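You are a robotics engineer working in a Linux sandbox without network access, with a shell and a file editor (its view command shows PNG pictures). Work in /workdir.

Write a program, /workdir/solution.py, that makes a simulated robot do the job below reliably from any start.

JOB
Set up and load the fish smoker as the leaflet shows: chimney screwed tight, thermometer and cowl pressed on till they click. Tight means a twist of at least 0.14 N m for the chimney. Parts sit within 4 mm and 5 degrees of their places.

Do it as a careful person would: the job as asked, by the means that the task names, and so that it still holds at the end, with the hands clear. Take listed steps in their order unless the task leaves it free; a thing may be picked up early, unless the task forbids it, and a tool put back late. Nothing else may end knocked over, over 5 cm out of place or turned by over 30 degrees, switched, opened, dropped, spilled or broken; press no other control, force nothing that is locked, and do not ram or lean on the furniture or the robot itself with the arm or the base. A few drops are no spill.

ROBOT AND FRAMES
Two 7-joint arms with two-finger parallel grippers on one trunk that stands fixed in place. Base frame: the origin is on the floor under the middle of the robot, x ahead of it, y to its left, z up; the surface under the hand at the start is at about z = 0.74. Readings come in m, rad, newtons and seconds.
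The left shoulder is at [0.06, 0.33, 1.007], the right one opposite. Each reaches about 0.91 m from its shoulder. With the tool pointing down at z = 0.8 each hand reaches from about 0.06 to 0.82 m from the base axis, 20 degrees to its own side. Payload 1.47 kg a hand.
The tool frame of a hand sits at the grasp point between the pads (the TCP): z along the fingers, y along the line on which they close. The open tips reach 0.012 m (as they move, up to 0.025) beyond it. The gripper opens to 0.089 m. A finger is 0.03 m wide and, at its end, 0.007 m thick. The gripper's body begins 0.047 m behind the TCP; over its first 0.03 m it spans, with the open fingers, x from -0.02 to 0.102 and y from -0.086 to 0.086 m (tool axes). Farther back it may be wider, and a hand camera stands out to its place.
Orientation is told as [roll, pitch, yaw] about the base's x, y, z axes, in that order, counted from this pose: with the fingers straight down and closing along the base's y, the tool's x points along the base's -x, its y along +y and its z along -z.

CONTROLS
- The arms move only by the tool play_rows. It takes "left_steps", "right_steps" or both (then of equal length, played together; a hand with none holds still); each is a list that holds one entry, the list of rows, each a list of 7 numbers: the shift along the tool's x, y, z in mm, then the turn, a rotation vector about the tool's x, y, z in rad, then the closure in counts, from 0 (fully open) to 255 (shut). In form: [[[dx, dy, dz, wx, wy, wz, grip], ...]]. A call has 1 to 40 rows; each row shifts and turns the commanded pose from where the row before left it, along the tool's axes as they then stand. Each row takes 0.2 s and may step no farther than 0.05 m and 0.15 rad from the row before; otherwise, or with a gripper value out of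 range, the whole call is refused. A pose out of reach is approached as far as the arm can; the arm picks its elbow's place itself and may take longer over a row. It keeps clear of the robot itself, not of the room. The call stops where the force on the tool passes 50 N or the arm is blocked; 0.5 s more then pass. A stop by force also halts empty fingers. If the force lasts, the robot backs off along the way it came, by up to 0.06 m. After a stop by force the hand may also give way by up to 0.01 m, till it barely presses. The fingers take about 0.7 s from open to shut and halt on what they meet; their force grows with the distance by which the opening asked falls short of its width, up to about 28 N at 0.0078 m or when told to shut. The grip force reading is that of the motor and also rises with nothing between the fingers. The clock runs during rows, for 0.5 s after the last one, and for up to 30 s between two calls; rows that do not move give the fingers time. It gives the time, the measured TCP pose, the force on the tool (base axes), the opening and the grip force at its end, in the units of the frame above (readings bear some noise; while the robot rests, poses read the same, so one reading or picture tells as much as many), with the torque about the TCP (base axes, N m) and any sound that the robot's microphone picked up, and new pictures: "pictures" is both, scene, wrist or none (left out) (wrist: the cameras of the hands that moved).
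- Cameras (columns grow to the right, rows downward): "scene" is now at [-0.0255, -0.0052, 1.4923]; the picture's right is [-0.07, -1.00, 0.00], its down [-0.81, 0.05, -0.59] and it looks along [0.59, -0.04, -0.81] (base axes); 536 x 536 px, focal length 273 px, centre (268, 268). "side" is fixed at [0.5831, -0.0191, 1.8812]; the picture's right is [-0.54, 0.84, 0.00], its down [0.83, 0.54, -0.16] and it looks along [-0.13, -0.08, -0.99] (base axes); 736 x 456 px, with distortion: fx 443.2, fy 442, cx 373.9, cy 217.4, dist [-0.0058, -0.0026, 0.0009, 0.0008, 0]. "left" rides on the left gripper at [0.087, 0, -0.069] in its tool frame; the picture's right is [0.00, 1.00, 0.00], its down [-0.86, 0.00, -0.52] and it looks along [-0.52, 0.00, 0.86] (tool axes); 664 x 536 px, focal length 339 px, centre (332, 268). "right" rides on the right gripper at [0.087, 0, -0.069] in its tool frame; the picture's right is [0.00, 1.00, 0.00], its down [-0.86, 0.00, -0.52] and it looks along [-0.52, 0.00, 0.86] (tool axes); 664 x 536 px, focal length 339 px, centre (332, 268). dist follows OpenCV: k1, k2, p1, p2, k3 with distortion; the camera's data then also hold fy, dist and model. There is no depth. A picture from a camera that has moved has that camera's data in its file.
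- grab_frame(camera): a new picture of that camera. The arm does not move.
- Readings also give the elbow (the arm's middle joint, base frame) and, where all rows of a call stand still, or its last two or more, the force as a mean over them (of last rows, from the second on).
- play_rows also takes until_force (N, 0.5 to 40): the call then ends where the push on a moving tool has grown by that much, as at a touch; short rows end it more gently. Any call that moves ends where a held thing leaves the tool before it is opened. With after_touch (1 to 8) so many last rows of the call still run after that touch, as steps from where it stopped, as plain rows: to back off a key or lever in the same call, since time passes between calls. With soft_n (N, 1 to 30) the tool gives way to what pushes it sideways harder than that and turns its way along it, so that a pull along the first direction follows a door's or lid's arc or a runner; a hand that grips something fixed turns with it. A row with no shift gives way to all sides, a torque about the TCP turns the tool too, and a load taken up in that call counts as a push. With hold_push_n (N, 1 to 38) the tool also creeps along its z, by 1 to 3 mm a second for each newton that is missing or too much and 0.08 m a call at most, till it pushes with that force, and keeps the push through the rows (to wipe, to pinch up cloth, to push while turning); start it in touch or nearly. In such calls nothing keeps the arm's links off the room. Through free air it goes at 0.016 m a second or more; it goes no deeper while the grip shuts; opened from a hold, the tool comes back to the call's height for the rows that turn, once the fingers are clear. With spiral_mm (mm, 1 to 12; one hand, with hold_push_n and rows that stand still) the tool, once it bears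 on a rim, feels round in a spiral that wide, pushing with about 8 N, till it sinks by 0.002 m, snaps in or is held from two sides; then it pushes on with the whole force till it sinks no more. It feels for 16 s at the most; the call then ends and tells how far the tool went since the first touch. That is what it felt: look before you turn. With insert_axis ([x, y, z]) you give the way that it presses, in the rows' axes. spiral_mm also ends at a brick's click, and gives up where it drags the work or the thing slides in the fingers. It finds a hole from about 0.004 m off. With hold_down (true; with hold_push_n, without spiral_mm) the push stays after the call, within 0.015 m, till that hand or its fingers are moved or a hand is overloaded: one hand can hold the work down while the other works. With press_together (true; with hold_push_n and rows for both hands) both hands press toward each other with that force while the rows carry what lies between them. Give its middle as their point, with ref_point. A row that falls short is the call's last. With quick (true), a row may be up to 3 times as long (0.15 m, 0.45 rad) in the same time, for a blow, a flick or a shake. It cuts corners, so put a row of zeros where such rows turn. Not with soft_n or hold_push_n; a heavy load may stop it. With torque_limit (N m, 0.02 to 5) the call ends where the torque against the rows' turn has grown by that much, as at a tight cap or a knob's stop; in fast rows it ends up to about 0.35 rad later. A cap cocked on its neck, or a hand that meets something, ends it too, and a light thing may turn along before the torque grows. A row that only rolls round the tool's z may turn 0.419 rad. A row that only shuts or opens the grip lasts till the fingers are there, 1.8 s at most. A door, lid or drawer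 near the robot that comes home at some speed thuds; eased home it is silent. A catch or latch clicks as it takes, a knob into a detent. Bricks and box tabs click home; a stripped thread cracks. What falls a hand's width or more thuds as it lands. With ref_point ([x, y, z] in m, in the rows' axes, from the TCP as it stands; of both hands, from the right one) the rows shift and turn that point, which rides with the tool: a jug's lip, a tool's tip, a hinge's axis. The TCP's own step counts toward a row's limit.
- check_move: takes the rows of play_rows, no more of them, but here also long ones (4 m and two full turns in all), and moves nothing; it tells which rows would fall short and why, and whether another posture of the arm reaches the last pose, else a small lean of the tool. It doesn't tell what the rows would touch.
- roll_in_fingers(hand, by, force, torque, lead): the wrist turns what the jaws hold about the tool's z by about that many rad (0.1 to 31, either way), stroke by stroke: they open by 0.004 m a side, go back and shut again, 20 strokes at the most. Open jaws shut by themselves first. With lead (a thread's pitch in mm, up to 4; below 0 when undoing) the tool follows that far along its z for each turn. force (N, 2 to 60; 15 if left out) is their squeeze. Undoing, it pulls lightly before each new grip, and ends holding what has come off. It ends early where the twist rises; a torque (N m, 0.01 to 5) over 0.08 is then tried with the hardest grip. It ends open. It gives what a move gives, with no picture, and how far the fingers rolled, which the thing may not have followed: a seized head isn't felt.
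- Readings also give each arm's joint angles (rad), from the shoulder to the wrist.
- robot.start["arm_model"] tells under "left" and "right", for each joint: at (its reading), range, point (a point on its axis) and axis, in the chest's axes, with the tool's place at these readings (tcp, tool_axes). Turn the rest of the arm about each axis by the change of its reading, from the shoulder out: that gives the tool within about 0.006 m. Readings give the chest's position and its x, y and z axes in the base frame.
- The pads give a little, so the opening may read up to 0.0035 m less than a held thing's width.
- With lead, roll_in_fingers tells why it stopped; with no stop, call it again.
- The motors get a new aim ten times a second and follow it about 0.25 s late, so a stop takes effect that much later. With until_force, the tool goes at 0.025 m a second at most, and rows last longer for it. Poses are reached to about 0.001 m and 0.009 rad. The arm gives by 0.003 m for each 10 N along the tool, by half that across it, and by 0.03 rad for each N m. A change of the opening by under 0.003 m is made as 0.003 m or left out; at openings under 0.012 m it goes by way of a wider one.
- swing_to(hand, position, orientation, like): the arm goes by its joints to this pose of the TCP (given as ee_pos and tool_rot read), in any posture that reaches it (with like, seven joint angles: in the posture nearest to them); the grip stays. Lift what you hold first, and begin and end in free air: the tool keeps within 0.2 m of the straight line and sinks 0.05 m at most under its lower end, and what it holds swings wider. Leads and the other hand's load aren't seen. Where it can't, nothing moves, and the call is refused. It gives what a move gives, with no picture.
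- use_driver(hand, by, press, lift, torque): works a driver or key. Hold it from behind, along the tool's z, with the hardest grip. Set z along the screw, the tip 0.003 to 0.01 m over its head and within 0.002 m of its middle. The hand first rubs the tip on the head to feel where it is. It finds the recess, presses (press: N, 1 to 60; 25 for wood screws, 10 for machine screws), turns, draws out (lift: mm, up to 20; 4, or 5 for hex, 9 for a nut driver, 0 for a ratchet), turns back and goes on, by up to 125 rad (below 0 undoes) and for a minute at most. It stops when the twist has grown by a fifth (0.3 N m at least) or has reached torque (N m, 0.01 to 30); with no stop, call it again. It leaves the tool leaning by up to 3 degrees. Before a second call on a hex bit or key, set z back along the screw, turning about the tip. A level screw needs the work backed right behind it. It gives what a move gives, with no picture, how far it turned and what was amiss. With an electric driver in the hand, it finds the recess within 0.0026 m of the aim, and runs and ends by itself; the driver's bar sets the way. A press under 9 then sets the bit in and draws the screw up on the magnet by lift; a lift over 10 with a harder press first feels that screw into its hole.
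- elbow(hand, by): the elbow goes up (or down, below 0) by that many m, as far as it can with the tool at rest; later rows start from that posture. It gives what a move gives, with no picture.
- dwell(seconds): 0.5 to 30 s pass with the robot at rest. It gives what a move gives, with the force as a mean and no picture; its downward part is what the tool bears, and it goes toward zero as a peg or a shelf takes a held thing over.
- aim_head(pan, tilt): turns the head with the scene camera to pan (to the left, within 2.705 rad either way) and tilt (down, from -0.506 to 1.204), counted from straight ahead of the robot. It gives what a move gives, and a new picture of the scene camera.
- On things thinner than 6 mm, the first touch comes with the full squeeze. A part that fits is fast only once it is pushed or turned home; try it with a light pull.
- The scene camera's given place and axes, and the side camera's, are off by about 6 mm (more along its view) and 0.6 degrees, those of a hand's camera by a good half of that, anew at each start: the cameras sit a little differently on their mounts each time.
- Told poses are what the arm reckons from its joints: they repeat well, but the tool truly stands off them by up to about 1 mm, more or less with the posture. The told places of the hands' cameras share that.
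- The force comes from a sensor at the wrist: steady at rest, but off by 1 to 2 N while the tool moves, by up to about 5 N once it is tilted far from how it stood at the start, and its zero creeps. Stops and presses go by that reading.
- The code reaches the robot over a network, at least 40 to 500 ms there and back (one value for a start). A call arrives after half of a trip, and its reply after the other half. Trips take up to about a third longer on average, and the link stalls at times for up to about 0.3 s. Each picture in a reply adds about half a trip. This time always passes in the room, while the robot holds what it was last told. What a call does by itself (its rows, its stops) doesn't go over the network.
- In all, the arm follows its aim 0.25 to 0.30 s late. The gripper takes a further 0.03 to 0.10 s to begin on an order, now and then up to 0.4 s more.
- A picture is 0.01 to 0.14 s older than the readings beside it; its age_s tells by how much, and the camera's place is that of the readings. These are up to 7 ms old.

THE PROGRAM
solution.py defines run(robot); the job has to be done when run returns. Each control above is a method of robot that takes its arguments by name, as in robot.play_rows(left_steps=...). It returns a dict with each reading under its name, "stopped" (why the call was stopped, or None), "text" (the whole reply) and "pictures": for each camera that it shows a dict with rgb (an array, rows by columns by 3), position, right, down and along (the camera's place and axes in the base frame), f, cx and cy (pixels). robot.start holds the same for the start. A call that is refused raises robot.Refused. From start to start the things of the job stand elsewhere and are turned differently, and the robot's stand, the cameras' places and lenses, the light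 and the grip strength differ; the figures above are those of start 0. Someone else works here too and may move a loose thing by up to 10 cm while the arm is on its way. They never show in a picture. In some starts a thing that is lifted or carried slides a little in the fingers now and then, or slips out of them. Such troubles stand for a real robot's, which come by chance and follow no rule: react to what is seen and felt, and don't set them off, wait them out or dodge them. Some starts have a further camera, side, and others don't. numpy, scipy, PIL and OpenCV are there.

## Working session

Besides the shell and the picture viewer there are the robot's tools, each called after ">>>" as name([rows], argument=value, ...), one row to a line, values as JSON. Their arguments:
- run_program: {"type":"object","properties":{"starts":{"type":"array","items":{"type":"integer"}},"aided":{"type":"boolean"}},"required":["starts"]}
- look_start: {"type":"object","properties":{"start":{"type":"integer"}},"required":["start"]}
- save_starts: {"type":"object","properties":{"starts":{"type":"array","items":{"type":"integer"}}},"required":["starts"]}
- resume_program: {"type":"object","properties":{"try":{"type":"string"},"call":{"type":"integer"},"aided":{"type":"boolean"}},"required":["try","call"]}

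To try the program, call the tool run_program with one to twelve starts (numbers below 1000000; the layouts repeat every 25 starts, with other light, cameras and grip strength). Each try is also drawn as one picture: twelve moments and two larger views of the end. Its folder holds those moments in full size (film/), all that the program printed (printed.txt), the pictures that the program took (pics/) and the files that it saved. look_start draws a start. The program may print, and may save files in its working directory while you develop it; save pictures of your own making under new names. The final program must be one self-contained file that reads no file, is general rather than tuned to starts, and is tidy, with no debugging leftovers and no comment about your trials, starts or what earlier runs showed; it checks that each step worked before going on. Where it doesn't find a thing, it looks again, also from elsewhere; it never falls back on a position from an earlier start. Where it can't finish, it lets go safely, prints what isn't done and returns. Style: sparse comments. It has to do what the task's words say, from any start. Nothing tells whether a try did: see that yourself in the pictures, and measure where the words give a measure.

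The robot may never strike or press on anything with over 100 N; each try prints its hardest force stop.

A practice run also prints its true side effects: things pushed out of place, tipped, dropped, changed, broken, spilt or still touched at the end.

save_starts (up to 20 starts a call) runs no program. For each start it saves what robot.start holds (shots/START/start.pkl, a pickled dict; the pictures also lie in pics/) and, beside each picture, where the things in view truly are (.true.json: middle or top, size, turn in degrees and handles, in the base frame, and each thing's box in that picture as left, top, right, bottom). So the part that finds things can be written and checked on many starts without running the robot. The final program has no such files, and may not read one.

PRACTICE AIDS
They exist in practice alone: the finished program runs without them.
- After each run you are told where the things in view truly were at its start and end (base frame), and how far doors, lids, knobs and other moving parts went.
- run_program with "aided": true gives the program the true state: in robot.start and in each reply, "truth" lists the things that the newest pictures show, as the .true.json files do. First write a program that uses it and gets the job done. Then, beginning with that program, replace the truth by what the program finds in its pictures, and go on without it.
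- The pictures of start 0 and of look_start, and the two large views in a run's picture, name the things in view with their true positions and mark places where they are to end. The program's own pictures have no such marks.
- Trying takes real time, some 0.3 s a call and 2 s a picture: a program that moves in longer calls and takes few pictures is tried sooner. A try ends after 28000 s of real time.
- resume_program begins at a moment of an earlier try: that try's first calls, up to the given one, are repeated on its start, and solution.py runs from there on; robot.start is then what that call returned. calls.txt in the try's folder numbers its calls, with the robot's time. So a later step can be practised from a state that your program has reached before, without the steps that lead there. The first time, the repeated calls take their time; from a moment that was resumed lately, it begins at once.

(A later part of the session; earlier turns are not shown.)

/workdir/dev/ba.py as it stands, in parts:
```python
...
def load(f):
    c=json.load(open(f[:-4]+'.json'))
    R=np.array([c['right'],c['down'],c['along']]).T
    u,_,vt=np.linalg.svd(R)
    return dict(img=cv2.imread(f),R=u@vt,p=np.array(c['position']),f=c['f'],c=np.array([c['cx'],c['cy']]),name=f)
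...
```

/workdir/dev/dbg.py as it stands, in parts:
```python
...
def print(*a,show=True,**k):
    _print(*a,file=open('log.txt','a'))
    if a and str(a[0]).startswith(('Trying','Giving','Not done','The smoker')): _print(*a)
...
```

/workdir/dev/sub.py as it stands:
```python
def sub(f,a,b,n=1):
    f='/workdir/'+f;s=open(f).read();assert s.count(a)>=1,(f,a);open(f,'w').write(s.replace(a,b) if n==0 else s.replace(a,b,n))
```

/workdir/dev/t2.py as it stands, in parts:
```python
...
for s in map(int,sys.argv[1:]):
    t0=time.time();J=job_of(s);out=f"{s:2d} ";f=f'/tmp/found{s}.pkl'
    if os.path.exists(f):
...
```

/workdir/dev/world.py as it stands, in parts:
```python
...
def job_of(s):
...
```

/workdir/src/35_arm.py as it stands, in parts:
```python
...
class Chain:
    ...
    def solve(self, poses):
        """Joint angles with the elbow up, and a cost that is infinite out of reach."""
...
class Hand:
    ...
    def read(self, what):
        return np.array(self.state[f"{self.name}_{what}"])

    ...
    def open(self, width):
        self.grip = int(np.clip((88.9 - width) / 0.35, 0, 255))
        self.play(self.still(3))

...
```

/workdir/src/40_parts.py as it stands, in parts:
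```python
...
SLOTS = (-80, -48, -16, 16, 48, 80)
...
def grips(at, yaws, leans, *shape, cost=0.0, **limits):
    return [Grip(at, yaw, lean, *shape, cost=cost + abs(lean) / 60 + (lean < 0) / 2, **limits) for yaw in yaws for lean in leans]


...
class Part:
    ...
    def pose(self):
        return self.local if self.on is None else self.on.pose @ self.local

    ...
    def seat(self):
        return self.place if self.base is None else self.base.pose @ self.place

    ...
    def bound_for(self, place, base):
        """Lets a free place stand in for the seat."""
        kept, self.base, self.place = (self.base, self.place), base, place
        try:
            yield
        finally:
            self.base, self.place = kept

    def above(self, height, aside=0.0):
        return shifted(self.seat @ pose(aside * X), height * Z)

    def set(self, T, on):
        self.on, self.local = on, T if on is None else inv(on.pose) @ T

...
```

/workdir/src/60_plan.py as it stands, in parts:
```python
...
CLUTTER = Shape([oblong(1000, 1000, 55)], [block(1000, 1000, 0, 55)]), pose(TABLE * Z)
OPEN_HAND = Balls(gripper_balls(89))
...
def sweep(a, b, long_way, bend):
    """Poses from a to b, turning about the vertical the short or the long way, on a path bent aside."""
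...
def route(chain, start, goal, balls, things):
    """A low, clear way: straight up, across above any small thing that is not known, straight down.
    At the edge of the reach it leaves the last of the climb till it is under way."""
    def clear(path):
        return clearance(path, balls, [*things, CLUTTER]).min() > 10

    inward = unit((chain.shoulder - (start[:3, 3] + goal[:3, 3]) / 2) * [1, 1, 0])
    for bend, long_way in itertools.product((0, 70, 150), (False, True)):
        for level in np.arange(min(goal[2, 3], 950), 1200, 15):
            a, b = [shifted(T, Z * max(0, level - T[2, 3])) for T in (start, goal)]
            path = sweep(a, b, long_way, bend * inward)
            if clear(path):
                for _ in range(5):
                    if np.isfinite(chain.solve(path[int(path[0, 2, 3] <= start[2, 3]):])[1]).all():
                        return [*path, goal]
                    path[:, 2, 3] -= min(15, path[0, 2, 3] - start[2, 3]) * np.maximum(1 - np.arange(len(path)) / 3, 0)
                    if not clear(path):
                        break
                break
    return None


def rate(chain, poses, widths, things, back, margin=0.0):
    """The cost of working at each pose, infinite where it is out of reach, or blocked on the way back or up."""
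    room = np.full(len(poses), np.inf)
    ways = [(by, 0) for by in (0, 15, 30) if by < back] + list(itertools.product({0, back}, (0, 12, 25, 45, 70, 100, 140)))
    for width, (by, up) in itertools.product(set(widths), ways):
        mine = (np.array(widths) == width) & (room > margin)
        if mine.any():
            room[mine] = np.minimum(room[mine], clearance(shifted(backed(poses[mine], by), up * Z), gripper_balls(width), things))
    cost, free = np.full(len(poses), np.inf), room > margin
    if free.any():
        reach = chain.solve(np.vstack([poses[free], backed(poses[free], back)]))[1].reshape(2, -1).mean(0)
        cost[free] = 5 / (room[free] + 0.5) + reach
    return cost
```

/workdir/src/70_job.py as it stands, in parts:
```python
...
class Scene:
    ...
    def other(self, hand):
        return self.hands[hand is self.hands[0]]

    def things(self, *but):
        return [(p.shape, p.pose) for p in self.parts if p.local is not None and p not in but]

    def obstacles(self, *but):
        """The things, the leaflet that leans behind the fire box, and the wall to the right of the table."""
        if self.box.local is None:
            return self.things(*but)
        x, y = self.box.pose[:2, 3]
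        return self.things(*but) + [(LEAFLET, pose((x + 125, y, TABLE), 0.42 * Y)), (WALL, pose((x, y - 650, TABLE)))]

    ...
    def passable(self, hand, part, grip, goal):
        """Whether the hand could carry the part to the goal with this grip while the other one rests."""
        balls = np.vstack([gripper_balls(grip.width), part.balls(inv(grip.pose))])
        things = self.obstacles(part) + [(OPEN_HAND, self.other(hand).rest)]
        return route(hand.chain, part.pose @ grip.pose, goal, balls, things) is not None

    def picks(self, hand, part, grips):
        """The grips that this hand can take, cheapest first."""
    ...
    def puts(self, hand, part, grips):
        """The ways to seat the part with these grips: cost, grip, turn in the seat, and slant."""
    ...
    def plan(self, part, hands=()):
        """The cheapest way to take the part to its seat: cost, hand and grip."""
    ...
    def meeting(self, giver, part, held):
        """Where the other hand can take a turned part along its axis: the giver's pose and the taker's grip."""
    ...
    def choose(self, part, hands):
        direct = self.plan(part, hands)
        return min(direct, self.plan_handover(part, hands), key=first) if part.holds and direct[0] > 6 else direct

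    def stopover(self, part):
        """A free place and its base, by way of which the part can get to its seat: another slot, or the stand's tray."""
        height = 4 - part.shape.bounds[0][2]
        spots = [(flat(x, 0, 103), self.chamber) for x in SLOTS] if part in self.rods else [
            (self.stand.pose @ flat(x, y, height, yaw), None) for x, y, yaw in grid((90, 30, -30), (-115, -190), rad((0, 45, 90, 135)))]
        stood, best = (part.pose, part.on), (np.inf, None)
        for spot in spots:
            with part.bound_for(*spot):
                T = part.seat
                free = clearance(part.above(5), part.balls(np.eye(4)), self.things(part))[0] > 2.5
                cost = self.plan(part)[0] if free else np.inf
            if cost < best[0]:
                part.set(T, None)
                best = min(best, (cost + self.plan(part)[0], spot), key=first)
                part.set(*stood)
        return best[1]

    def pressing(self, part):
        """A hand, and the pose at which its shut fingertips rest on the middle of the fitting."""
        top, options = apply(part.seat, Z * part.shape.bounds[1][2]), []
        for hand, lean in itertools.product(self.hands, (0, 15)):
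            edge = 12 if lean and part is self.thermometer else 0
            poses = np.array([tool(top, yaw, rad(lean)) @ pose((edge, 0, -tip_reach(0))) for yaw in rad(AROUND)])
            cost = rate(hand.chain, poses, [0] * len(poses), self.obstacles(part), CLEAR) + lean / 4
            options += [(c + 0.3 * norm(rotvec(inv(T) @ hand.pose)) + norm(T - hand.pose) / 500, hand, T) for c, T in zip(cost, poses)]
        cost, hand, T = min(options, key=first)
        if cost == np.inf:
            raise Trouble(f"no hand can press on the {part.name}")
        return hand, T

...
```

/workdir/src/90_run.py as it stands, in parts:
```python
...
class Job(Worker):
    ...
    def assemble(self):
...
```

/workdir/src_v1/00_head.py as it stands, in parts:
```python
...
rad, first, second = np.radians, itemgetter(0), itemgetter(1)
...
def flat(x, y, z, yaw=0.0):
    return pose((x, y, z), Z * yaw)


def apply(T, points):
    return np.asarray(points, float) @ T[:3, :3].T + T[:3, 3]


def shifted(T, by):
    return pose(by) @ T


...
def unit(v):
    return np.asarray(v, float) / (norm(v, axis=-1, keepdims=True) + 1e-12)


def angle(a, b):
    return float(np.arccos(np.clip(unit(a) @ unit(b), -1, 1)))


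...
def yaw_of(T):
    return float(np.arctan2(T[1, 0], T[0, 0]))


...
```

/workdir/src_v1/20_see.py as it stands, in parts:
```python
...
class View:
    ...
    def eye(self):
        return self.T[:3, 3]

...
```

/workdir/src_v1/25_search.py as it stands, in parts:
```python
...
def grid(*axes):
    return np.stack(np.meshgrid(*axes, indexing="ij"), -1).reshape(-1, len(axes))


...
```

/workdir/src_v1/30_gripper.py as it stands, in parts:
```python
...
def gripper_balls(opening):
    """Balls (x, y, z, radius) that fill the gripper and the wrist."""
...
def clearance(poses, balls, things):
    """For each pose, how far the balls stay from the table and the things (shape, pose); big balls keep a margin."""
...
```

```bash
cd /workdir/dev && cat > t3.py <<'EOF'
from world import *
Scene.log=lambda *a:None
s=int(sys.argv[1]);J=job_of(s);f=f'/tmp/found{s}.pkl'
for p,T in zip(J.parts,pickle.load(open(f,'rb'))):
    if p is J.board: p.set(flat(*T[:2,3],740,yaw_of(T)),None)
    if p.round and T is not None and norm(T[:3,3]-p.pose[:3,3])<10 and angle(p.pose[:3,2],Z)>0.2: p.set(pose(p.pose[:3,3],T[:3,:3]),None)
def go(P,b,pl):
    for p,q in zip(P,pl):
        p.base,p.place=b,q
        if p is getattr(J,sys.argv[2]):
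            for hand in J.hands:
                print(hand.name,'puts',[round(x[0],1) for x in J.puts(J.other(hand),p,p.grips[:1])[:3]],p.pose[:3,2])
                for c,g in J.picks(hand,p,p.holds)[:8]:
                    m,goal,_=J.meeting(hand,p,g.pose)
                    print('  ',round(c,1),(p.pose@g.pose)[:3,2],round(m,1),goal is not None and (goal[:3,3],goal[:3,2]),goal is not None and J.passable(hand,p,g,goal))
            return
        p.set(p.seat,b);p.done=True
J.survey=lambda *a:None;J.fit_in=go
try: Job.assemble(J)
except Exception as e: print(repr(e))
EOF
python t3.py 12 chimney
```

```text
left puts [np.float64(0.1), np.float64(0.1), np.float64(0.1)] [-0.81 -0.58  0.03]
   2.7 [ 0.35 -0.09 -0.93] 2.2 (array([383.45, -75.48, 892.  ]), array([ 0.82, -0.35, -0.45])) False
right puts [np.float64(0.1), np.float64(0.1), np.float64(0.1)] [-0.81 -0.58  0.03]
   4.1 [ 0.35 -0.09 -0.93] 3.6 (array([ 409.61, -108.01,  908.19]), array([ 0.39,  0.74, -0.54])) False
```

```bash
cd /workdir/dev && cat >> t3.py <<'EOF'
p=getattr(J,sys.argv[2])
for hand in J.hands:
    for c,g in J.picks(hand,p,p.holds)[:1]:
        m,goal,_=J.meeting(hand,p,g.pose);start=p.pose@g.pose
        balls=np.vstack([gripper_balls(g.width),p.balls(inv(g.pose))]);things=J.obstacles(p)+[(OPEN_HAND,J.other(hand).rest)]
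        print(hand.name,start[:3,:3].T,goal[:3,:3].T)
        for level in np.arange(min(goal[2,3],950),1100,30):
            a,b=[shifted(T,Z*max(0,level-T[2,3])) for T in (start,goal)]
            for lw in (0,1):
                path=sweep(a,b,lw,np.zeros(3));q,cc=hand.chain.solve(path)
                print(round(level),lw,clearance(path,balls,[*things,CLUTTER]).min().round(),''.join('.' if np.isfinite(x) else 'X' for x in cc),q[:,6].round(1)[::3] if level<900 else '')
EOF
python t3.py 12 chimney
```

```text
left puts [np.float64(0.1), np.float64(0.1), np.float64(0.1)] [-0.81 -0.58  0.03]
   2.7 [ 0.35 -0.09 -0.93] 2.2 (array([383.45, -75.48, 892.  ]), array([ 0.82, -0.35, -0.45])) False
right puts [np.float64(0.1), np.float64(0.1), np.float64(0.1)] [-0.81 -0.58  0.03]
   4.1 [ 0.35 -0.09 -0.93] 3.6 (array([ 409.61, -108.01,  908.19]), array([ 0.39,  0.74, -0.54])) False
left [[-0.75 -0.62 -0.22]
 [-0.56  0.78 -0.28]
 [ 0.35 -0.09 -0.93]] [[ 0.25 -0.48  0.84]
 [-0.51 -0.8  -0.3 ]
 [ 0.82 -0.35 -0.45]]
892 0 5.0 ........XXX..... [-1.1 -1.  -0.8  0.4  1.9  2.2]
892 1 -13.0 ........XXXXXXX....................... [-1.1 -1.9 -2.6 -3.   3.   2.7  2.5  2.2  2.   1.8  1.8  1.9  2.1]
922 0 9.0 .........XXX.... 
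922 1 -1.0 ........XXXXXXX....................... 
952 0 17.0 ..........XX.... 
952 1 18.0 ........XXXXXXX....XXX................ 
982 0 34.0 ................ 
982 1 34.0 ........XXXXXXX...XXXXX............... 
1012 0 235.0 ................ 
1012 1 235.0 .........XXXXXXX.XXXXXXX.............. 
1042 0 265.0 ................ 
1042 1 265.0 .........XXXXXXXXXXXXXXXX............. 
1072 0 295.0 ................ 
1072 1 295.0 .........XXXXXXXXXXXXXXXXX............ 
right [[-0.75 -0.62 -0.22]
 [-0.56  0.78 -0.28]
 [ 0.35 -0.09 -0.93]] [[-0.89  0.46 -0.01]
 [ 0.24  0.48  0.84]
 [ 0.39  0.74 -0.54]]
908 0 1.0 XXXXXXXXXX.... 
908 1 -7.0 XXX.................................XXX... 
938 0 8.0 XXXXXXXXXXXX.. 
938 1 -4.0 XXX.................................XXX... 
968 0 20.0 XXXXXXXXXXXXX. 
968 1 13.0 XXX.................................XXX... 
998 0 45.0 XXXXXXXXXXXXXX 
998 1 42.0 XXX.................................XXXXXX 
1028 0 252.0 XXXXXXXXXXXXXX 
1028 1 252.0 XXX..................................XX.XX 
1058 0 282.0 XXXXXXXXXXXXXX 
1058 1 282.0 XXX.....................................XX 
1088 0 312.0 XXXXXXXXXXXXXX 
1088 1 312.0 XXX......................................X 
```

```bash
cd /workdir && cat > /tmp/ed4.py <<'EOF'
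exec(open('/workdir/dev/sub.py').read())
s=open('src/60_plan.py').read()
a=s.index('    inward = unit(');b=s.index('def rate(')
s=s[:a]+'''    inward = unit((chain.shoulder - (start[:3, 3] + goal[:3, 3]) / 2) * [1, 1, 0])
    for bend, long_way in itertools.product((0, 70, 150), (False, True)):
        paths = (sweep(*[shifted(T, Z * max(0, level - T[2, 3])) for T in (start, goal)], long_way, bend * inward)
                 for level in np.arange(min(goal[2, 3], 950), 1200, 15))
        for path in itertools.islice(filter(clear, paths), 0, 5, 2):
            for _ in range(5):
                reached = np.isfinite(chain.solve(path)[1])
                if reached[int(path[0, 2, 3] <= start[2, 3]):].all():
                    return [*path, goal]
                path[:, 2, 3] -= min(15, path[0, 2, 3] - start[2, 3]) * np.maximum(1 - np.arange(len(path)) / 3, 0)
                if not reached[3:].all() or not clear(path):
                    break
    return None


'''+s[b:]
open('src/60_plan.py','w').write(s)
sub('src/40_parts.py','''        """Lets a free place stand in for the seat."""
        kept, self.base, self.place = (self.base, self.place), base, place
        try:
            yield
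        finally:
            self.base, self.place = kept
''','''        """Lets a free place stand in for the seat; any grip will do for that."""
        kept = self.place, self.base, self.grips, self.holds
        self.place, self.base, self.grips, self.holds = place, base, [*self.grips, *self.holds], ()
        try:
            yield
        finally:
            self.place, self.base, self.grips, self.holds = kept
''')
J='src/70_job.py'
s=open(J).read()
a=s.index('    def stopover(self');b=s.index('    def pressing(self')
s=s[:a]+'''    def free_places(self, part):
        """Places and their bases at which the part could wait: a slot for a rod, else its own place or the tray."""
        if part in self.rods:
            return [(flat(x, 0, 103), self.chamber) for x in SLOTS]
        lying = pose(turn=part.pose[:3, :3])
        height = 4 - part.balls(lying)[:, 2].min()
        spots = [part.pose[:3, 3], *apply(self.stand.pose, grid((90, 30, -30), (-115, -190), [height]))]
        return [(flat(*spot, yaw) @ lying, None) for spot in spots for yaw in rad((0, 90, -90, 45, -45, 135, -135, 180))]

    def stopover(self, part):
        """A free place and its base, by way of which the part can get to its seat."""
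        stood, best = (part.pose, part.on), (np.inf, None)
        for spot in self.free_places(part):
            with part.bound_for(*spot):
                T = part.seat
                free = clearance(part.above(5), part.balls(np.eye(4)), self.things(part))[0] > 2.5
                cost = self.plan(part)[0] if free else np.inf
            if cost < best[0]:
                part.set(T, None)
                best = min(best, (cost + self.choose(part, self.hands)[0], spot), key=first)
                part.set(*stood)
            if best[0] < (10 if part.round else 4):
                break
        return best[1]

'''+s[b:]
open(J,'w').write(s)
EOF
python /tmp/ed4.py; cd dev; cat > t4.py <<'EOF'
from world import *
Scene.log=lambda *a:None
for s in map(int,sys.argv[1:]):
  J=job_of(s);f=f'/tmp/found{s}.pkl'
  for p,T in zip(J.parts,pickle.load(open(f,'rb'))):
    if p is J.board: p.set(flat(*T[:2,3],740,yaw_of(T)),None)
    if p.round and T is not None and norm(T[:3,3]-p.pose[:3,3])<10 and angle(p.pose[:3,2],Z)>0.2: p.set(pose(p.pose[:3,3],T[:3,:3]),None)
  def go(P,b,pl):
    for p,q in zip(P,pl):
        p.base,p.place=b,q
        if p.round:
            t0=time.time();c,h,g=J.choose(p,J.hands);n=[len(J.picks(h,p,p.holds)) for h in J.hands],[len(J.picks(h,p,p.grips)) for h in J.hands]
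            print(s,p.name,round(c,1),'holds/grips',n,'axis',p.pose[:3,2],round(time.time()-t0),end=' ')
            if c>9 or (s==12 and p is J.chimney):
                t0=time.time();sp=J.stopover(p);print('stopover',None if sp is None else (sp[0][:3,3],sp[0][:3,2]),round(time.time()-t0),end='')
            print(flush=True)
        p.set(p.seat,b);p.done=True
  J.survey=lambda *a:None;J.fit_in=go;Job.assemble(J)
EOF
ls /tmp/found*.pkl | wc -l; (OMP_NUM_THREADS=1 python t4.py $(seq 0 12) > /tmp/a.txt 2>&1 & OMP_NUM_THREADS=1 python t4.py $(seq 13 24) > /tmp/b.txt 2>&1; wait); cat /tmp/a.txt /tmp/b.txt | grep -v cowl
```

```text
23
0 chimney 6.7 holds/grips ([10, 9], [0, 0]) axis [-0.34 -0.94  0.01] 1 
0 thermometer 6.3 holds/grips ([38, 32], [0, 0]) axis [ 0.01  0.39 -0.92] 1 
1 chimney 3.8 holds/grips ([73, 79], [0, 0]) axis [-0.48 -0.77 -0.42] 2 
1 thermometer 4.2 holds/grips ([0, 0], [8, 8]) axis [-0.8   0.36  0.48] 0 
2 chimney 4.8 holds/grips ([11, 13], [0, 0]) axis [-0.34  0.84 -0.42] 2 
2 thermometer 6.6 holds/grips ([37, 34], [0, 0]) axis [-0. -0. -1.] 1 
3 chimney 4.3 holds/grips ([14, 5], [0, 0]) axis [0.9  0.42 0.07] 2 
3 thermometer 0.7 holds/grips ([0, 0], [97, 107]) axis [0. 0. 1.] 2 
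4 chimney 4.2 holds/grips ([73, 57], [0, 0]) axis [-0.56 -0.73 -0.39] 2 
4 thermometer 0.9 holds/grips ([0, 0], [60, 78]) axis [0. 0. 1.] 1 
Traceback (most recent call last):
  File "/workdir/dev/t4.py", line 5, in <module>
    for p,T in zip(J.parts,pickle.load(open(f,'rb'))):
                                       ~~~~^^^^^^^^
FileNotFoundError: [Errno 2] No such file or directory: '/tmp/found5.pkl'
Traceback (most recent call last):
  File "/workdir/dev/t4.py", line 5, in <module>
    for p,T in zip(J.parts,pickle.load(open(f,'rb'))):
                                       ~~~~^^^^^^^^
FileNotFoundError: [Errno 2] No such file or directory: '/tmp/found13.pkl'
```

```bash
cd /workdir/dev; cat > t4.py <<'EOF'
from world import *
Scene.log=lambda *a:None
for s in map(int,sys.argv[1:]):
  J=job_of(s);f=f'/tmp/found{s}.pkl';rng=np.random.default_rng(s)
  if not os.path.exists(f): continue
  for p,T in zip(J.parts,pickle.load(open(f,'rb'))):
    if p is J.board: p.set(flat(*T[:2,3],740,yaw_of(T)),None)
    if p.round and T is not None and norm(T[:3,3]-p.pose[:3,3])<10 and angle(p.pose[:3,2],Z)>0.2: p.set(pose(p.pose[:3,3],T[:3,:3]),None)
  def go(P,b,pl):
    for p,q in zip(P,pl):
        p.base,p.place=b,q
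        if p.round and angle(p.pose[:3,2],Z)>0.2:
            T0=p.pose;out=f'{s} {p.name[:5]} tilt {np.degrees(angle(T0[:3,2],Z)):.0f}:'
            for yaw in (0,1.25,2.5,3.75,5):
                p.set(pose(T0[:3,3],Z*yaw)@pose(turn=T0[:3,:3]),None)
                t0=time.time();c,h,g=J.choose(p,J.hands);out+=f' {c:.0f}'
                if c==np.inf:
                    sp=J.stopover(p);out+=f"({'NONE' if sp is None else 'here' if norm((sp[0]-T0)[:2,3])<5 else 'tray'} {time.time()-t0:.0f}s)"
            print(out,flush=True)
        p.set(p.seat,b);p.done=True
  J.survey=lambda *a:None;J.fit_in=go;Job.assemble(J)
EOF
(OMP_NUM_THREADS=1 timeout 550 python t4.py $(seq 0 12) > /tmp/a.txt 2>&1 & OMP_NUM_THREADS=1 timeout 550 python t4.py $(seq 13 24) > /tmp/b.txt 2>&1; wait); cat /tmp/a.txt /tmp/b.txt
```

```text
0 chimn tilt 89: 7 5 5 6 6
0 therm tilt 157: 6 6 7 6 6
0 chimn tilt 28: 1 1 1 1 1
1 chimn tilt 115: 4 4 4 4 4
1 therm tilt 61: 4 4 3 5 7
2 chimn tilt 115: 5 4 5 5 4
2 therm tilt 180: 7 7 6 6 7
2 chimn tilt 26: 2 2 2 1 3
3 chimn tilt 86: 4 5 5 6 5
3 chimn tilt 23: 1 2 3 2 3
4 chimn tilt 113: 4 4 4 4 4
4 chimn tilt 26: 1 inf(NONE 1s) 2 1 1
6 chimn tilt 89: 6 5 6 6 5
6 therm tilt 159: 6 8 6 8 6
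8 chimn tilt 91: 4 4 4 4 4
9 chimn tilt 88: 5 5 4 5 5
9 therm tilt 179: 6 6 6 6 6
10 chimn tilt 21: 1 1 2 1 2
11 chimn tilt 31: 1 1 2 2 2
12 chimn tilt 88: 8 6 6 6 10
12 therm tilt 41: 3 3 1 1 3
14 chimn tilt 90: 4 4 5 4 4
14 therm tilt 174: 6 6 6 6 6
14 chimn tilt 22: 1 2 1 2 2
15 chimn tilt 22: 1 1 1 1 3
16 chimn tilt 87: 5 7 inf(NONE 3s) inf(tray 51s) inf(NONE 2s)
16 chimn tilt 26: 2 inf(NONE 1s) 3 3 2
17 therm tilt 179: 6 6 6 6 6
18 chimn tilt 89: 5 5 5 5 5
18 therm tilt 141: 8 8 8 8 8
18 chimn tilt 28: 1 2 5 2 2
19 chimn tilt 89: 4 4 4 4 5
20 chimn tilt 114: 4 4 4 4 4
21 chimn tilt 90: 5 6 7 6 6
21 therm tilt 63: 4 inf(NONE 2s) inf(NONE 2s) inf(NONE 2s) inf(NONE 2s)
22 chimn tilt 117: 5 4 4 4 4
22 therm tilt 178: 6 6 6 6 6
23 chimn tilt 71: 8 8 7 9 9
23 therm tilt 177: 6 6 6 6 6
24 therm tilt 67: 15 inf(NONE 2s) inf(NONE 2s) inf(NONE 2s) 3
```

```bash
cd /workdir/dev; cat > t5.py <<'EOF'
from world import *
Scene.log=lambda *a:None
def case(s,name,yaw):
  J=job_of(s);f=f'/tmp/found{s}.pkl'
  for p,T in zip(J.parts,pickle.load(open(f,'rb'))):
    if p is J.board: p.set(flat(*T[:2,3],740,yaw_of(T)),None)
    if p.round and T is not None and norm(T[:3,3]-p.pose[:3,3])<10 and angle(p.pose[:3,2],Z)>0.2: p.set(pose(p.pose[:3,3],T[:3,:3]),None)
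  def go(P,b,pl):
    for p,q in zip(P,pl):
        p.base,p.place=b,q
        if p is getattr(J,name):
            T0=p.pose;p.set(pose(T0[:3,3],Z*yaw)@pose(turn=T0[:3,:3]),None)
            print(s,name,p.pose[:3,3],p.pose[:3,2],'own clearance',clearance(p.pose,p.balls(np.eye(4)),J.things(p)),'board',J.board.pose[:3,3],np.degrees(yaw_of(J.board.pose)).round(),'box',J.box.pose[:3,3],[(o.name,o.pose[:3,3]) for o in J.fittings if o is not p and not o.done])
            for kind in ('grips','holds'):
                G=[g for g in getattr(p,kind) if (p.pose@g.pose)[2,2]<-0.45]
                if not G: continue
                poses=np.array([p.pose@g.pose for g in G])
                rooms={'table':np.array([clearance(T,gripper_balls(g.width+10),[])[0] for T,g in zip(poses,G)])}
                for o in J.parts:
                    if o is not p:
                        r=np.array([clearance(shifted(T,1000*Z),gripper_balls(g.width+10),[(o.shape,shifted(o.pose,1000*Z))])[0] for T,g in zip(poses,G)])
                        if r.min()<3: rooms[o.name]=r
                tot=np.min(list(rooms.values()),0)
                for i in np.argsort(-tot)[:3]: print('  ',kind,len(G),'z',poses[i][:3,2],'y',poses[i][:3,1],{k:round(float(min(v[i],99)),1) for k,v in rooms.items()},[round(float(h.chain.solve(poses[i])[1][0]),1) for h in J.hands])
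                print('   picks',[len(J.picks(h,p,getattr(p,kind))) for h in J.hands])
            raise StopIteration
        p.set(p.seat,b);p.done=True
  J.survey=lambda *a:None;J.fit_in=go
  try: Job.assemble(J)
  except StopIteration: pass
for c in [(4,'cowl',1.25),(16,'chimney',2.5),(16,'cowl',1.25),(21,'thermometer',1.25),(21,'thermometer',3.75),(24,'thermometer',2.5),(24,'thermometer',0)]: case(*c)
EOF
python t5.py
```

```text
4 cowl [ 467. -158.  761.] [0.43 0.01 0.9 ] own clearance [-5.37] board [436.76 -48.31 740.  ] -85.0 box [610. -40. 740.] []
   grips 96 z [ 0.   -0.28 -0.96] y [-0.48 -0.84  0.24] {'table': 8.6, 'fire box': 10.1, 'board': -3.4, 'wood chip pan': 99.0, 'drip plate': 99.0, 'smoke chamber': -9.0, 'smoker lid': 2.7, 'sprat rod': 99.0, 'salmon rod': 99.0, 'chimney': 99.0, 'thermometer': 99.0} [0.0, 0.0]
   grips 96 z [-0.07 -0.38 -0.92] y [-0.66 -0.67  0.33] {'table': 5.4, 'fire box': -4.2, 'board': 1.3, 'wood chip pan': 99.0, 'drip plate': 25.4, 'smoke chamber': -10.0, 'smoker lid': -4.9, 'sprat rod': 99.0, 'salmon rod': 99.0, 'chimney': 99.0, 'thermometer': 99.0} [0.0, 0.0]
   grips 96 z [ 0.05 -0.16 -0.99] y [-0.27 -0.95  0.14] {'table': 12.1, 'fire box': 21.2, 'board': 0.1, 'wood chip pan': 99.0, 'drip plate': 99.0, 'smoke chamber': -13.1, 'smoker lid': 4.4, 'sprat rod': 99.0, 'salmon rod': 99.0, 'chimney': 99.0, 'thermometer': 99.0} [0.0, 0.0]
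   picks [0, 0]
16 chimney [ 501. -146.  769.] [-0.77 -0.64  0.05] own clearance [-0.34] board [ 478.79 -189.04  740.  ] -90.0 box [ 637. -193.  740.] [('thermometer', array([ 433., -102.,  762.])), ('chimney cowl', array([ 509., -297.,  761.]))]
   holds 186 z [ 0.07 -0.56 -0.82] y [-0.58  0.65 -0.49] {'table': 7.8, 'fire box': 12.7, 'rod stand': 33.0, 'board': -4.7, 'wood chip pan': 99.0, 'drip plate': 99.0, 'smoke chamber': 0.8, 'smoker lid': 17.6, 'sprat rod': 99.0, 'salmon rod': 99.0, 'thermometer': 23.1} [2.0, 1.6]
   holds 186 z [-0.02 -0.81 -0.59] y [-0.48  0.52 -0.7 ] {'table': 0.9, 'fire box': 13.3, 'rod stand': 1.1, 'board': -6.1, 'wood chip pan': 99.0, 'drip plate': 99.0, 'smoke chamber': -1.0, 'smoker lid': 99.0, 'sprat rod': 99.0, 'salmon rod': 99.0, 'thermometer': 99.0} [inf, 1.2]
   holds 186 z [ 0.21 -0.71 -0.67] y [-0.48  0.52 -0.7 ] {'table': 3.0, 'fire box': 15.2, 'rod stand': 9.9, 'board': -6.1, 'wood chip pan': 99.0, 'drip plate': 99.0, 'smoke chamber': 15.6, 'smoker lid': 99.0, 'sprat rod': 99.0, 'salmon rod': 99.0, 'thermometer': 20.5} [2.4, 0.8]
   picks [0, 0]
16 cowl [ 509. -297.  761.] [0.41 0.18 0.9 ] own clearance [-4.66] board [ 478.79 -189.04  740.  ] -90.0 box [ 637. -193.  740.] []
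   grips 96 z [ 0.02 -0.47 -0.88] y [-0.52 -0.76  0.39] {'table': 2.8, 'fire box': 1.7, 'board': 3.8, 'wood chip pan': 99.0, 'drip plate': 99.0, 'smoke chamber': -20.1, 'smoker lid': 3.8, 'sprat rod': -18.5, 'salmon rod': 3.3, 'chimney': 99.0, 'thermometer': 99.0} [0.0, 0.0]
   grips 96 z [-0.    0.13 -0.99] y [ 0.59 -0.8  -0.11] {'table': 13.2, 'fire box': 14.8, 'board': 7.6, 'wood chip pan': 99.0, 'drip plate': 99.0, 'smoke chamber': -20.7, 'smoker lid': 2.0, 'sprat rod': -15.4, 'salmon rod': -21.2, 'chimney': 99.0, 'thermometer': 99.0} [inf, 0.0]
   grips 96 z [-0.16 -0.22 -0.96] y [ 0.07  0.97 -0.23] {'table': 8.8, 'fire box': 18.6, 'board': -0.7, 'wood chip pan': 99.0, 'drip plate': 99.0, 'smoke chamber': -21.3, 'smoker lid': -20.8, 'sprat rod': -17.2, 'salmon rod': -5.5, 'chimney': 25.2, 'thermometer': 99.0} [inf, 1.4]
   picks [0, 0]
21 thermometer [440. -14. 752.] [-0.48 -0.75  0.45] own clearance [-0.96] board [ 363.43 -121.38  740.  ] -95.0 box [ 564. -157.  740.] [('chimney cowl', array([ 356., -190.,  766.]))]
   grips 74 z [ 0.13 -0.01 -0.99] y [-0.87  0.49 -0.12] {'table': 8.9, 'fire box': 19.0, 'board': -1.9, 'wood chip pan': 99.0, 'drip plate': 99.0, 'smoke chamber': 9.9, 'smoker lid': 18.3, 'sprat rod': 36.0, 'salmon rod': 99.0, 'chimney': 99.0, 'chimney cowl': 99.0} [0.2, inf]
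   grips 74 z [ 0.33 -0.11 -0.94] y [-0.87  0.35 -0.35] {'table': 3.0, 'fire box': 99.0, 'board': -3.4, 'wood chip pan': 99.0, 'drip plate': 99.0, 'smoke chamber': 99.0, 'smoker lid': 99.0, 'sprat rod': 99.0, 'salmon rod': 99.0, 'chimney': 99.0, 'chimney cowl': 99.0} [1.0, inf]
   grips 74 z [ 0.52 -0.17 -0.84] y [-0.81  0.2  -0.55] {'table': -2.6, 'fire box': 99.0, 'board': -4.1, 'wood chip pan': 99.0, 'drip plate': 99.0, 'smoke chamber': 99.0, 'smoker lid': 99.0, 'sprat rod': 99.0, 'salmon rod': 99.0, 'chimney': 99.0, 'chimney cowl': 99.0} [1.4, 1.1]
   picks [0, 0]
   holds 52 z [-0.35 -0.31 -0.89] y [-0.8   0.59  0.11] {'table': -9.0, 'fire box': 99.0, 'rod stand': -7.0, 'smoke chamber': 13.7, 'smoker lid': 99.0, 'sprat rod': 99.0, 'salmon rod': 99.0} [0.0, inf]
   holds 52 z [-0.13 -0.45 -0.89] y [ 0.87 -0.49  0.12] {'table': -9.1, 'fire box': 99.0, 'rod stand': -7.9, 'smoke chamber': 99.0, 'smoker lid': 99.0, 'sprat rod': 99.0, 'salmon rod': 99.0} [0.0, 0.0]
   holds 52 z [-0.13 -0.45 -0.89] y [-0.87  0.49 -0.12] {'table': -9.1, 'fire box': 99.0, 'rod stand': -7.9, 'smoke chamber': 99.0, 'smoker lid': 99.0, 'sprat rod': 99.0, 'salmon rod': 99.0} [0.2, inf]
   picks [0, 0]
21 thermometer [440. -14. 752.] [0.84 0.31 0.45] own clearance [-0.96] board [ 363.43 -121.38  740.  ] -95.0 box [ 564. -157.  740.] [('chimney cowl', array([ 356., -190.,  766.]))]
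   grips 74 z [-0.41  0.14 -0.9 ] y [-0.48  0.8   0.35] {'table': 0.1, 'fire box': -1.8, 'rod stand': -1.8, 'drip plate': 25.0, 'smoke chamber': -2.3, 'smoker lid': 0.2, 'sprat rod': 14.6, 'salmon rod': 8.8, 'chimney': 99.0} [0.0, inf]
   grips 74 z [-0.33 -0.02 -0.94] y [-0.4   0.91  0.12] {'table': 5.8, 'fire box': 11.9, 'rod stand': -2.4, 'drip plate': 99.0, 'smoke chamber': 3.4, 'smoker lid': 99.0, 'sprat rod': 29.4, 'salmon rod': 32.3, 'chimney': 99.0} [0.0, inf]
   grips 74 z [-0.27 -0.19 -0.94] y [-0.29  0.95 -0.11] {'table': 6.0, 'fire box': 99.0, 'rod stand': -2.7, 'drip plate': 99.0, 'smoke chamber': 14.2, 'smoker lid': 99.0, 'sprat rod': 40.2, 'salmon rod': 99.0, 'chimney': 99.0} [0.9, 1.5]
   picks [0, 0]
   holds 52 z [ 0.46  0.04 -0.89] y [ 0.29 -0.95  0.11] {'table': -9.0, 'fire box': 17.4, 'rod stand': 4.3, 'board': 11.0, 'smoke chamber': 22.2, 'smoker lid': 99.0, 'sprat rod': 99.0} [0.5, 1.1]
   holds 52 z [ 0.46  0.04 -0.89] y [-0.29  0.95 -0.11] {'table': -9.0, 'fire box': 17.4, 'rod stand': 4.3, 'board': 11.0, 'smoke chamber': 22.2, 'smoker lid': 99.0, 'sprat rod': 99.0} [0.5, 1.1]
   holds 52 z [ 0.37  0.28 -0.89] y [ 0.4  -0.91 -0.12] {'table': -9.1, 'fire box': 1.0, 'rod stand': 5.4, 'board': 8.4, 'smoke chamber': 7.4, 'smoker lid': 99.0, 'sprat rod': 99.0} [0.0, inf]
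   picks [0, 0]
24 thermometer [472. 104. 752.] [ 0.92 -0.05  0.39] own clearance [-2.4] board [419.2 -45.  740. ] -99.0 box [585. -27. 740.] [('chimney cowl', array([ 432., -115.,  766.]))]
   grips 69 z [-0.16 -0.27 -0.95] y [-0.18 -0.94  0.3 ] {'table': 2.5, 'fire box': 6.4, 'rod stand': -4.2, 'wood chip pan': 99.0, 'drip plate': 99.0, 'smoke chamber': -10.0, 'smoker lid': 6.3, 'sprat rod': 99.0, 'salmon rod': 99.0, 'chimney': 99.0} [0.0, 0.3]
   grips 69 z [-0.5 -0.5 -0.7] y [-0.33 -0.64  0.69] {'table': -8.8, 'fire box': -4.9, 'rod stand': -13.5, 'wood chip pan': 99.0, 'drip plate': 99.0, 'smoke chamber': -12.5, 'smoker lid': 99.0, 'sprat rod': 99.0, 'salmon rod': 99.0, 'chimney': 99.0} [0.0, inf]
   grips 69 z [-0.45 -0.37 -0.82] y [-0.26 -0.82  0.51] {'table': -5.4, 'fire box': -4.3, 'rod stand': -7.1, 'wood chip pan': 99.0, 'drip plate': 99.0, 'smoke chamber': -13.9, 'smoker lid': 99.0, 'sprat rod': 99.0, 'salmon rod': 99.0, 'chimney': 99.0} [0.0, inf]
   picks [0, 0]
   holds 56 z [ 0.38 -0.09 -0.92] y [ 0.08  0.99 -0.06] {'table': -7.1, 'rod stand': -5.9, 'board': 21.5, 'smoke chamber': 99.0, 'sprat rod': 99.0, 'salmon rod': 99.0} [inf, 0.0]
   holds 56 z [ 0.38 -0.09 -0.92] y [-0.08 -0.99  0.06] {'table': -7.1, 'rod stand': -5.9, 'board': 21.5, 'smoke chamber': -5.9, 'sprat rod': 99.0, 'salmon rod': 99.0} [inf, 0.0]
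   holds 56 z [ 0.39  0.17 -0.9 ] y [-0.02  0.98  0.18] {'table': -8.4, 'rod stand': -5.1, 'board': 4.0, 'smoke chamber': 99.0, 'sprat rod': 99.0, 'salmon rod': 99.0} [0.6, 1.1]
   picks [0, 0]
24 thermometer [472. 104. 752.] [-0.77 -0.51  0.39] own clearance [-2.11] board [419.2 -45.  740. ] -99.0 box [585. -27. 740.] [('chimney cowl', array([ 432., -115.,  766.]))]
   grips 69 z [ 0.07  0.12 -0.99] y [-0.53  0.85  0.06] {'table': 8.8, 'fire box': 12.7, 'rod stand': 0.6, 'board': 12.7, 'smoke chamber': 2.8, 'smoker lid': 8.6, 'sprat rod': 99.0, 'salmon rod': 99.0} [0.0, inf]
   grips 69 z [ 0.2   0.41 -0.89] y [-0.42  0.86  0.3 ] {'table': -0.4, 'fire box': 18.5, 'rod stand': 3.9, 'board': 7.8, 'smoke chamber': 13.1, 'smoker lid': 99.0, 'sprat rod': 99.0, 'salmon rod': 99.0} [0.0, 2.5]
   grips 69 z [ 0.29  0.25 -0.92] y [ 0.53 -0.85 -0.06] {'table': 5.7, 'fire box': 18.1, 'rod stand': -1.1, 'board': 11.1, 'smoke chamber': 1.0, 'smoker lid': 9.7, 'sprat rod': 99.0, 'salmon rod': 99.0} [0.0, 1.3]
   picks [1, 0]
   holds 56 z [-0.21 -0.37 -0.9 ] y [ 0.6  -0.78  0.18] {'table': -8.4, 'fire box': -0.7, 'rod stand': -8.2, 'wood chip pan': 99.0, 'drip plate': 99.0, 'smoke chamber': -8.9, 'smoker lid': 99.0, 'sprat rod': 99.0, 'salmon rod': 99.0} [0.0, inf]
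   holds 56 z [-0.21 -0.37 -0.9 ] y [-0.6   0.78 -0.18] {'table': -8.4, 'fire box': -0.7, 'rod stand': -8.2, 'wood chip pan': 99.0, 'drip plate': 99.0, 'smoke chamber': -8.9, 'smoker lid': 99.0, 'sprat rod': 99.0, 'salmon rod': 99.0} [1.4, inf]
   holds 56 z [-0.21 -0.37 -0.9 ] y [-0.6   0.78 -0.18] {'table': -9.9, 'fire box': -0.7, 'rod stand': -7.1, 'wood chip pan': 99.0, 'drip plate': 99.0, 'smoke chamber': -6.8, 'smoker lid': 99.0, 'sprat rod': 99.0, 'salmon rod': 99.0} [1.4, inf]
   picks [0, 0]
```

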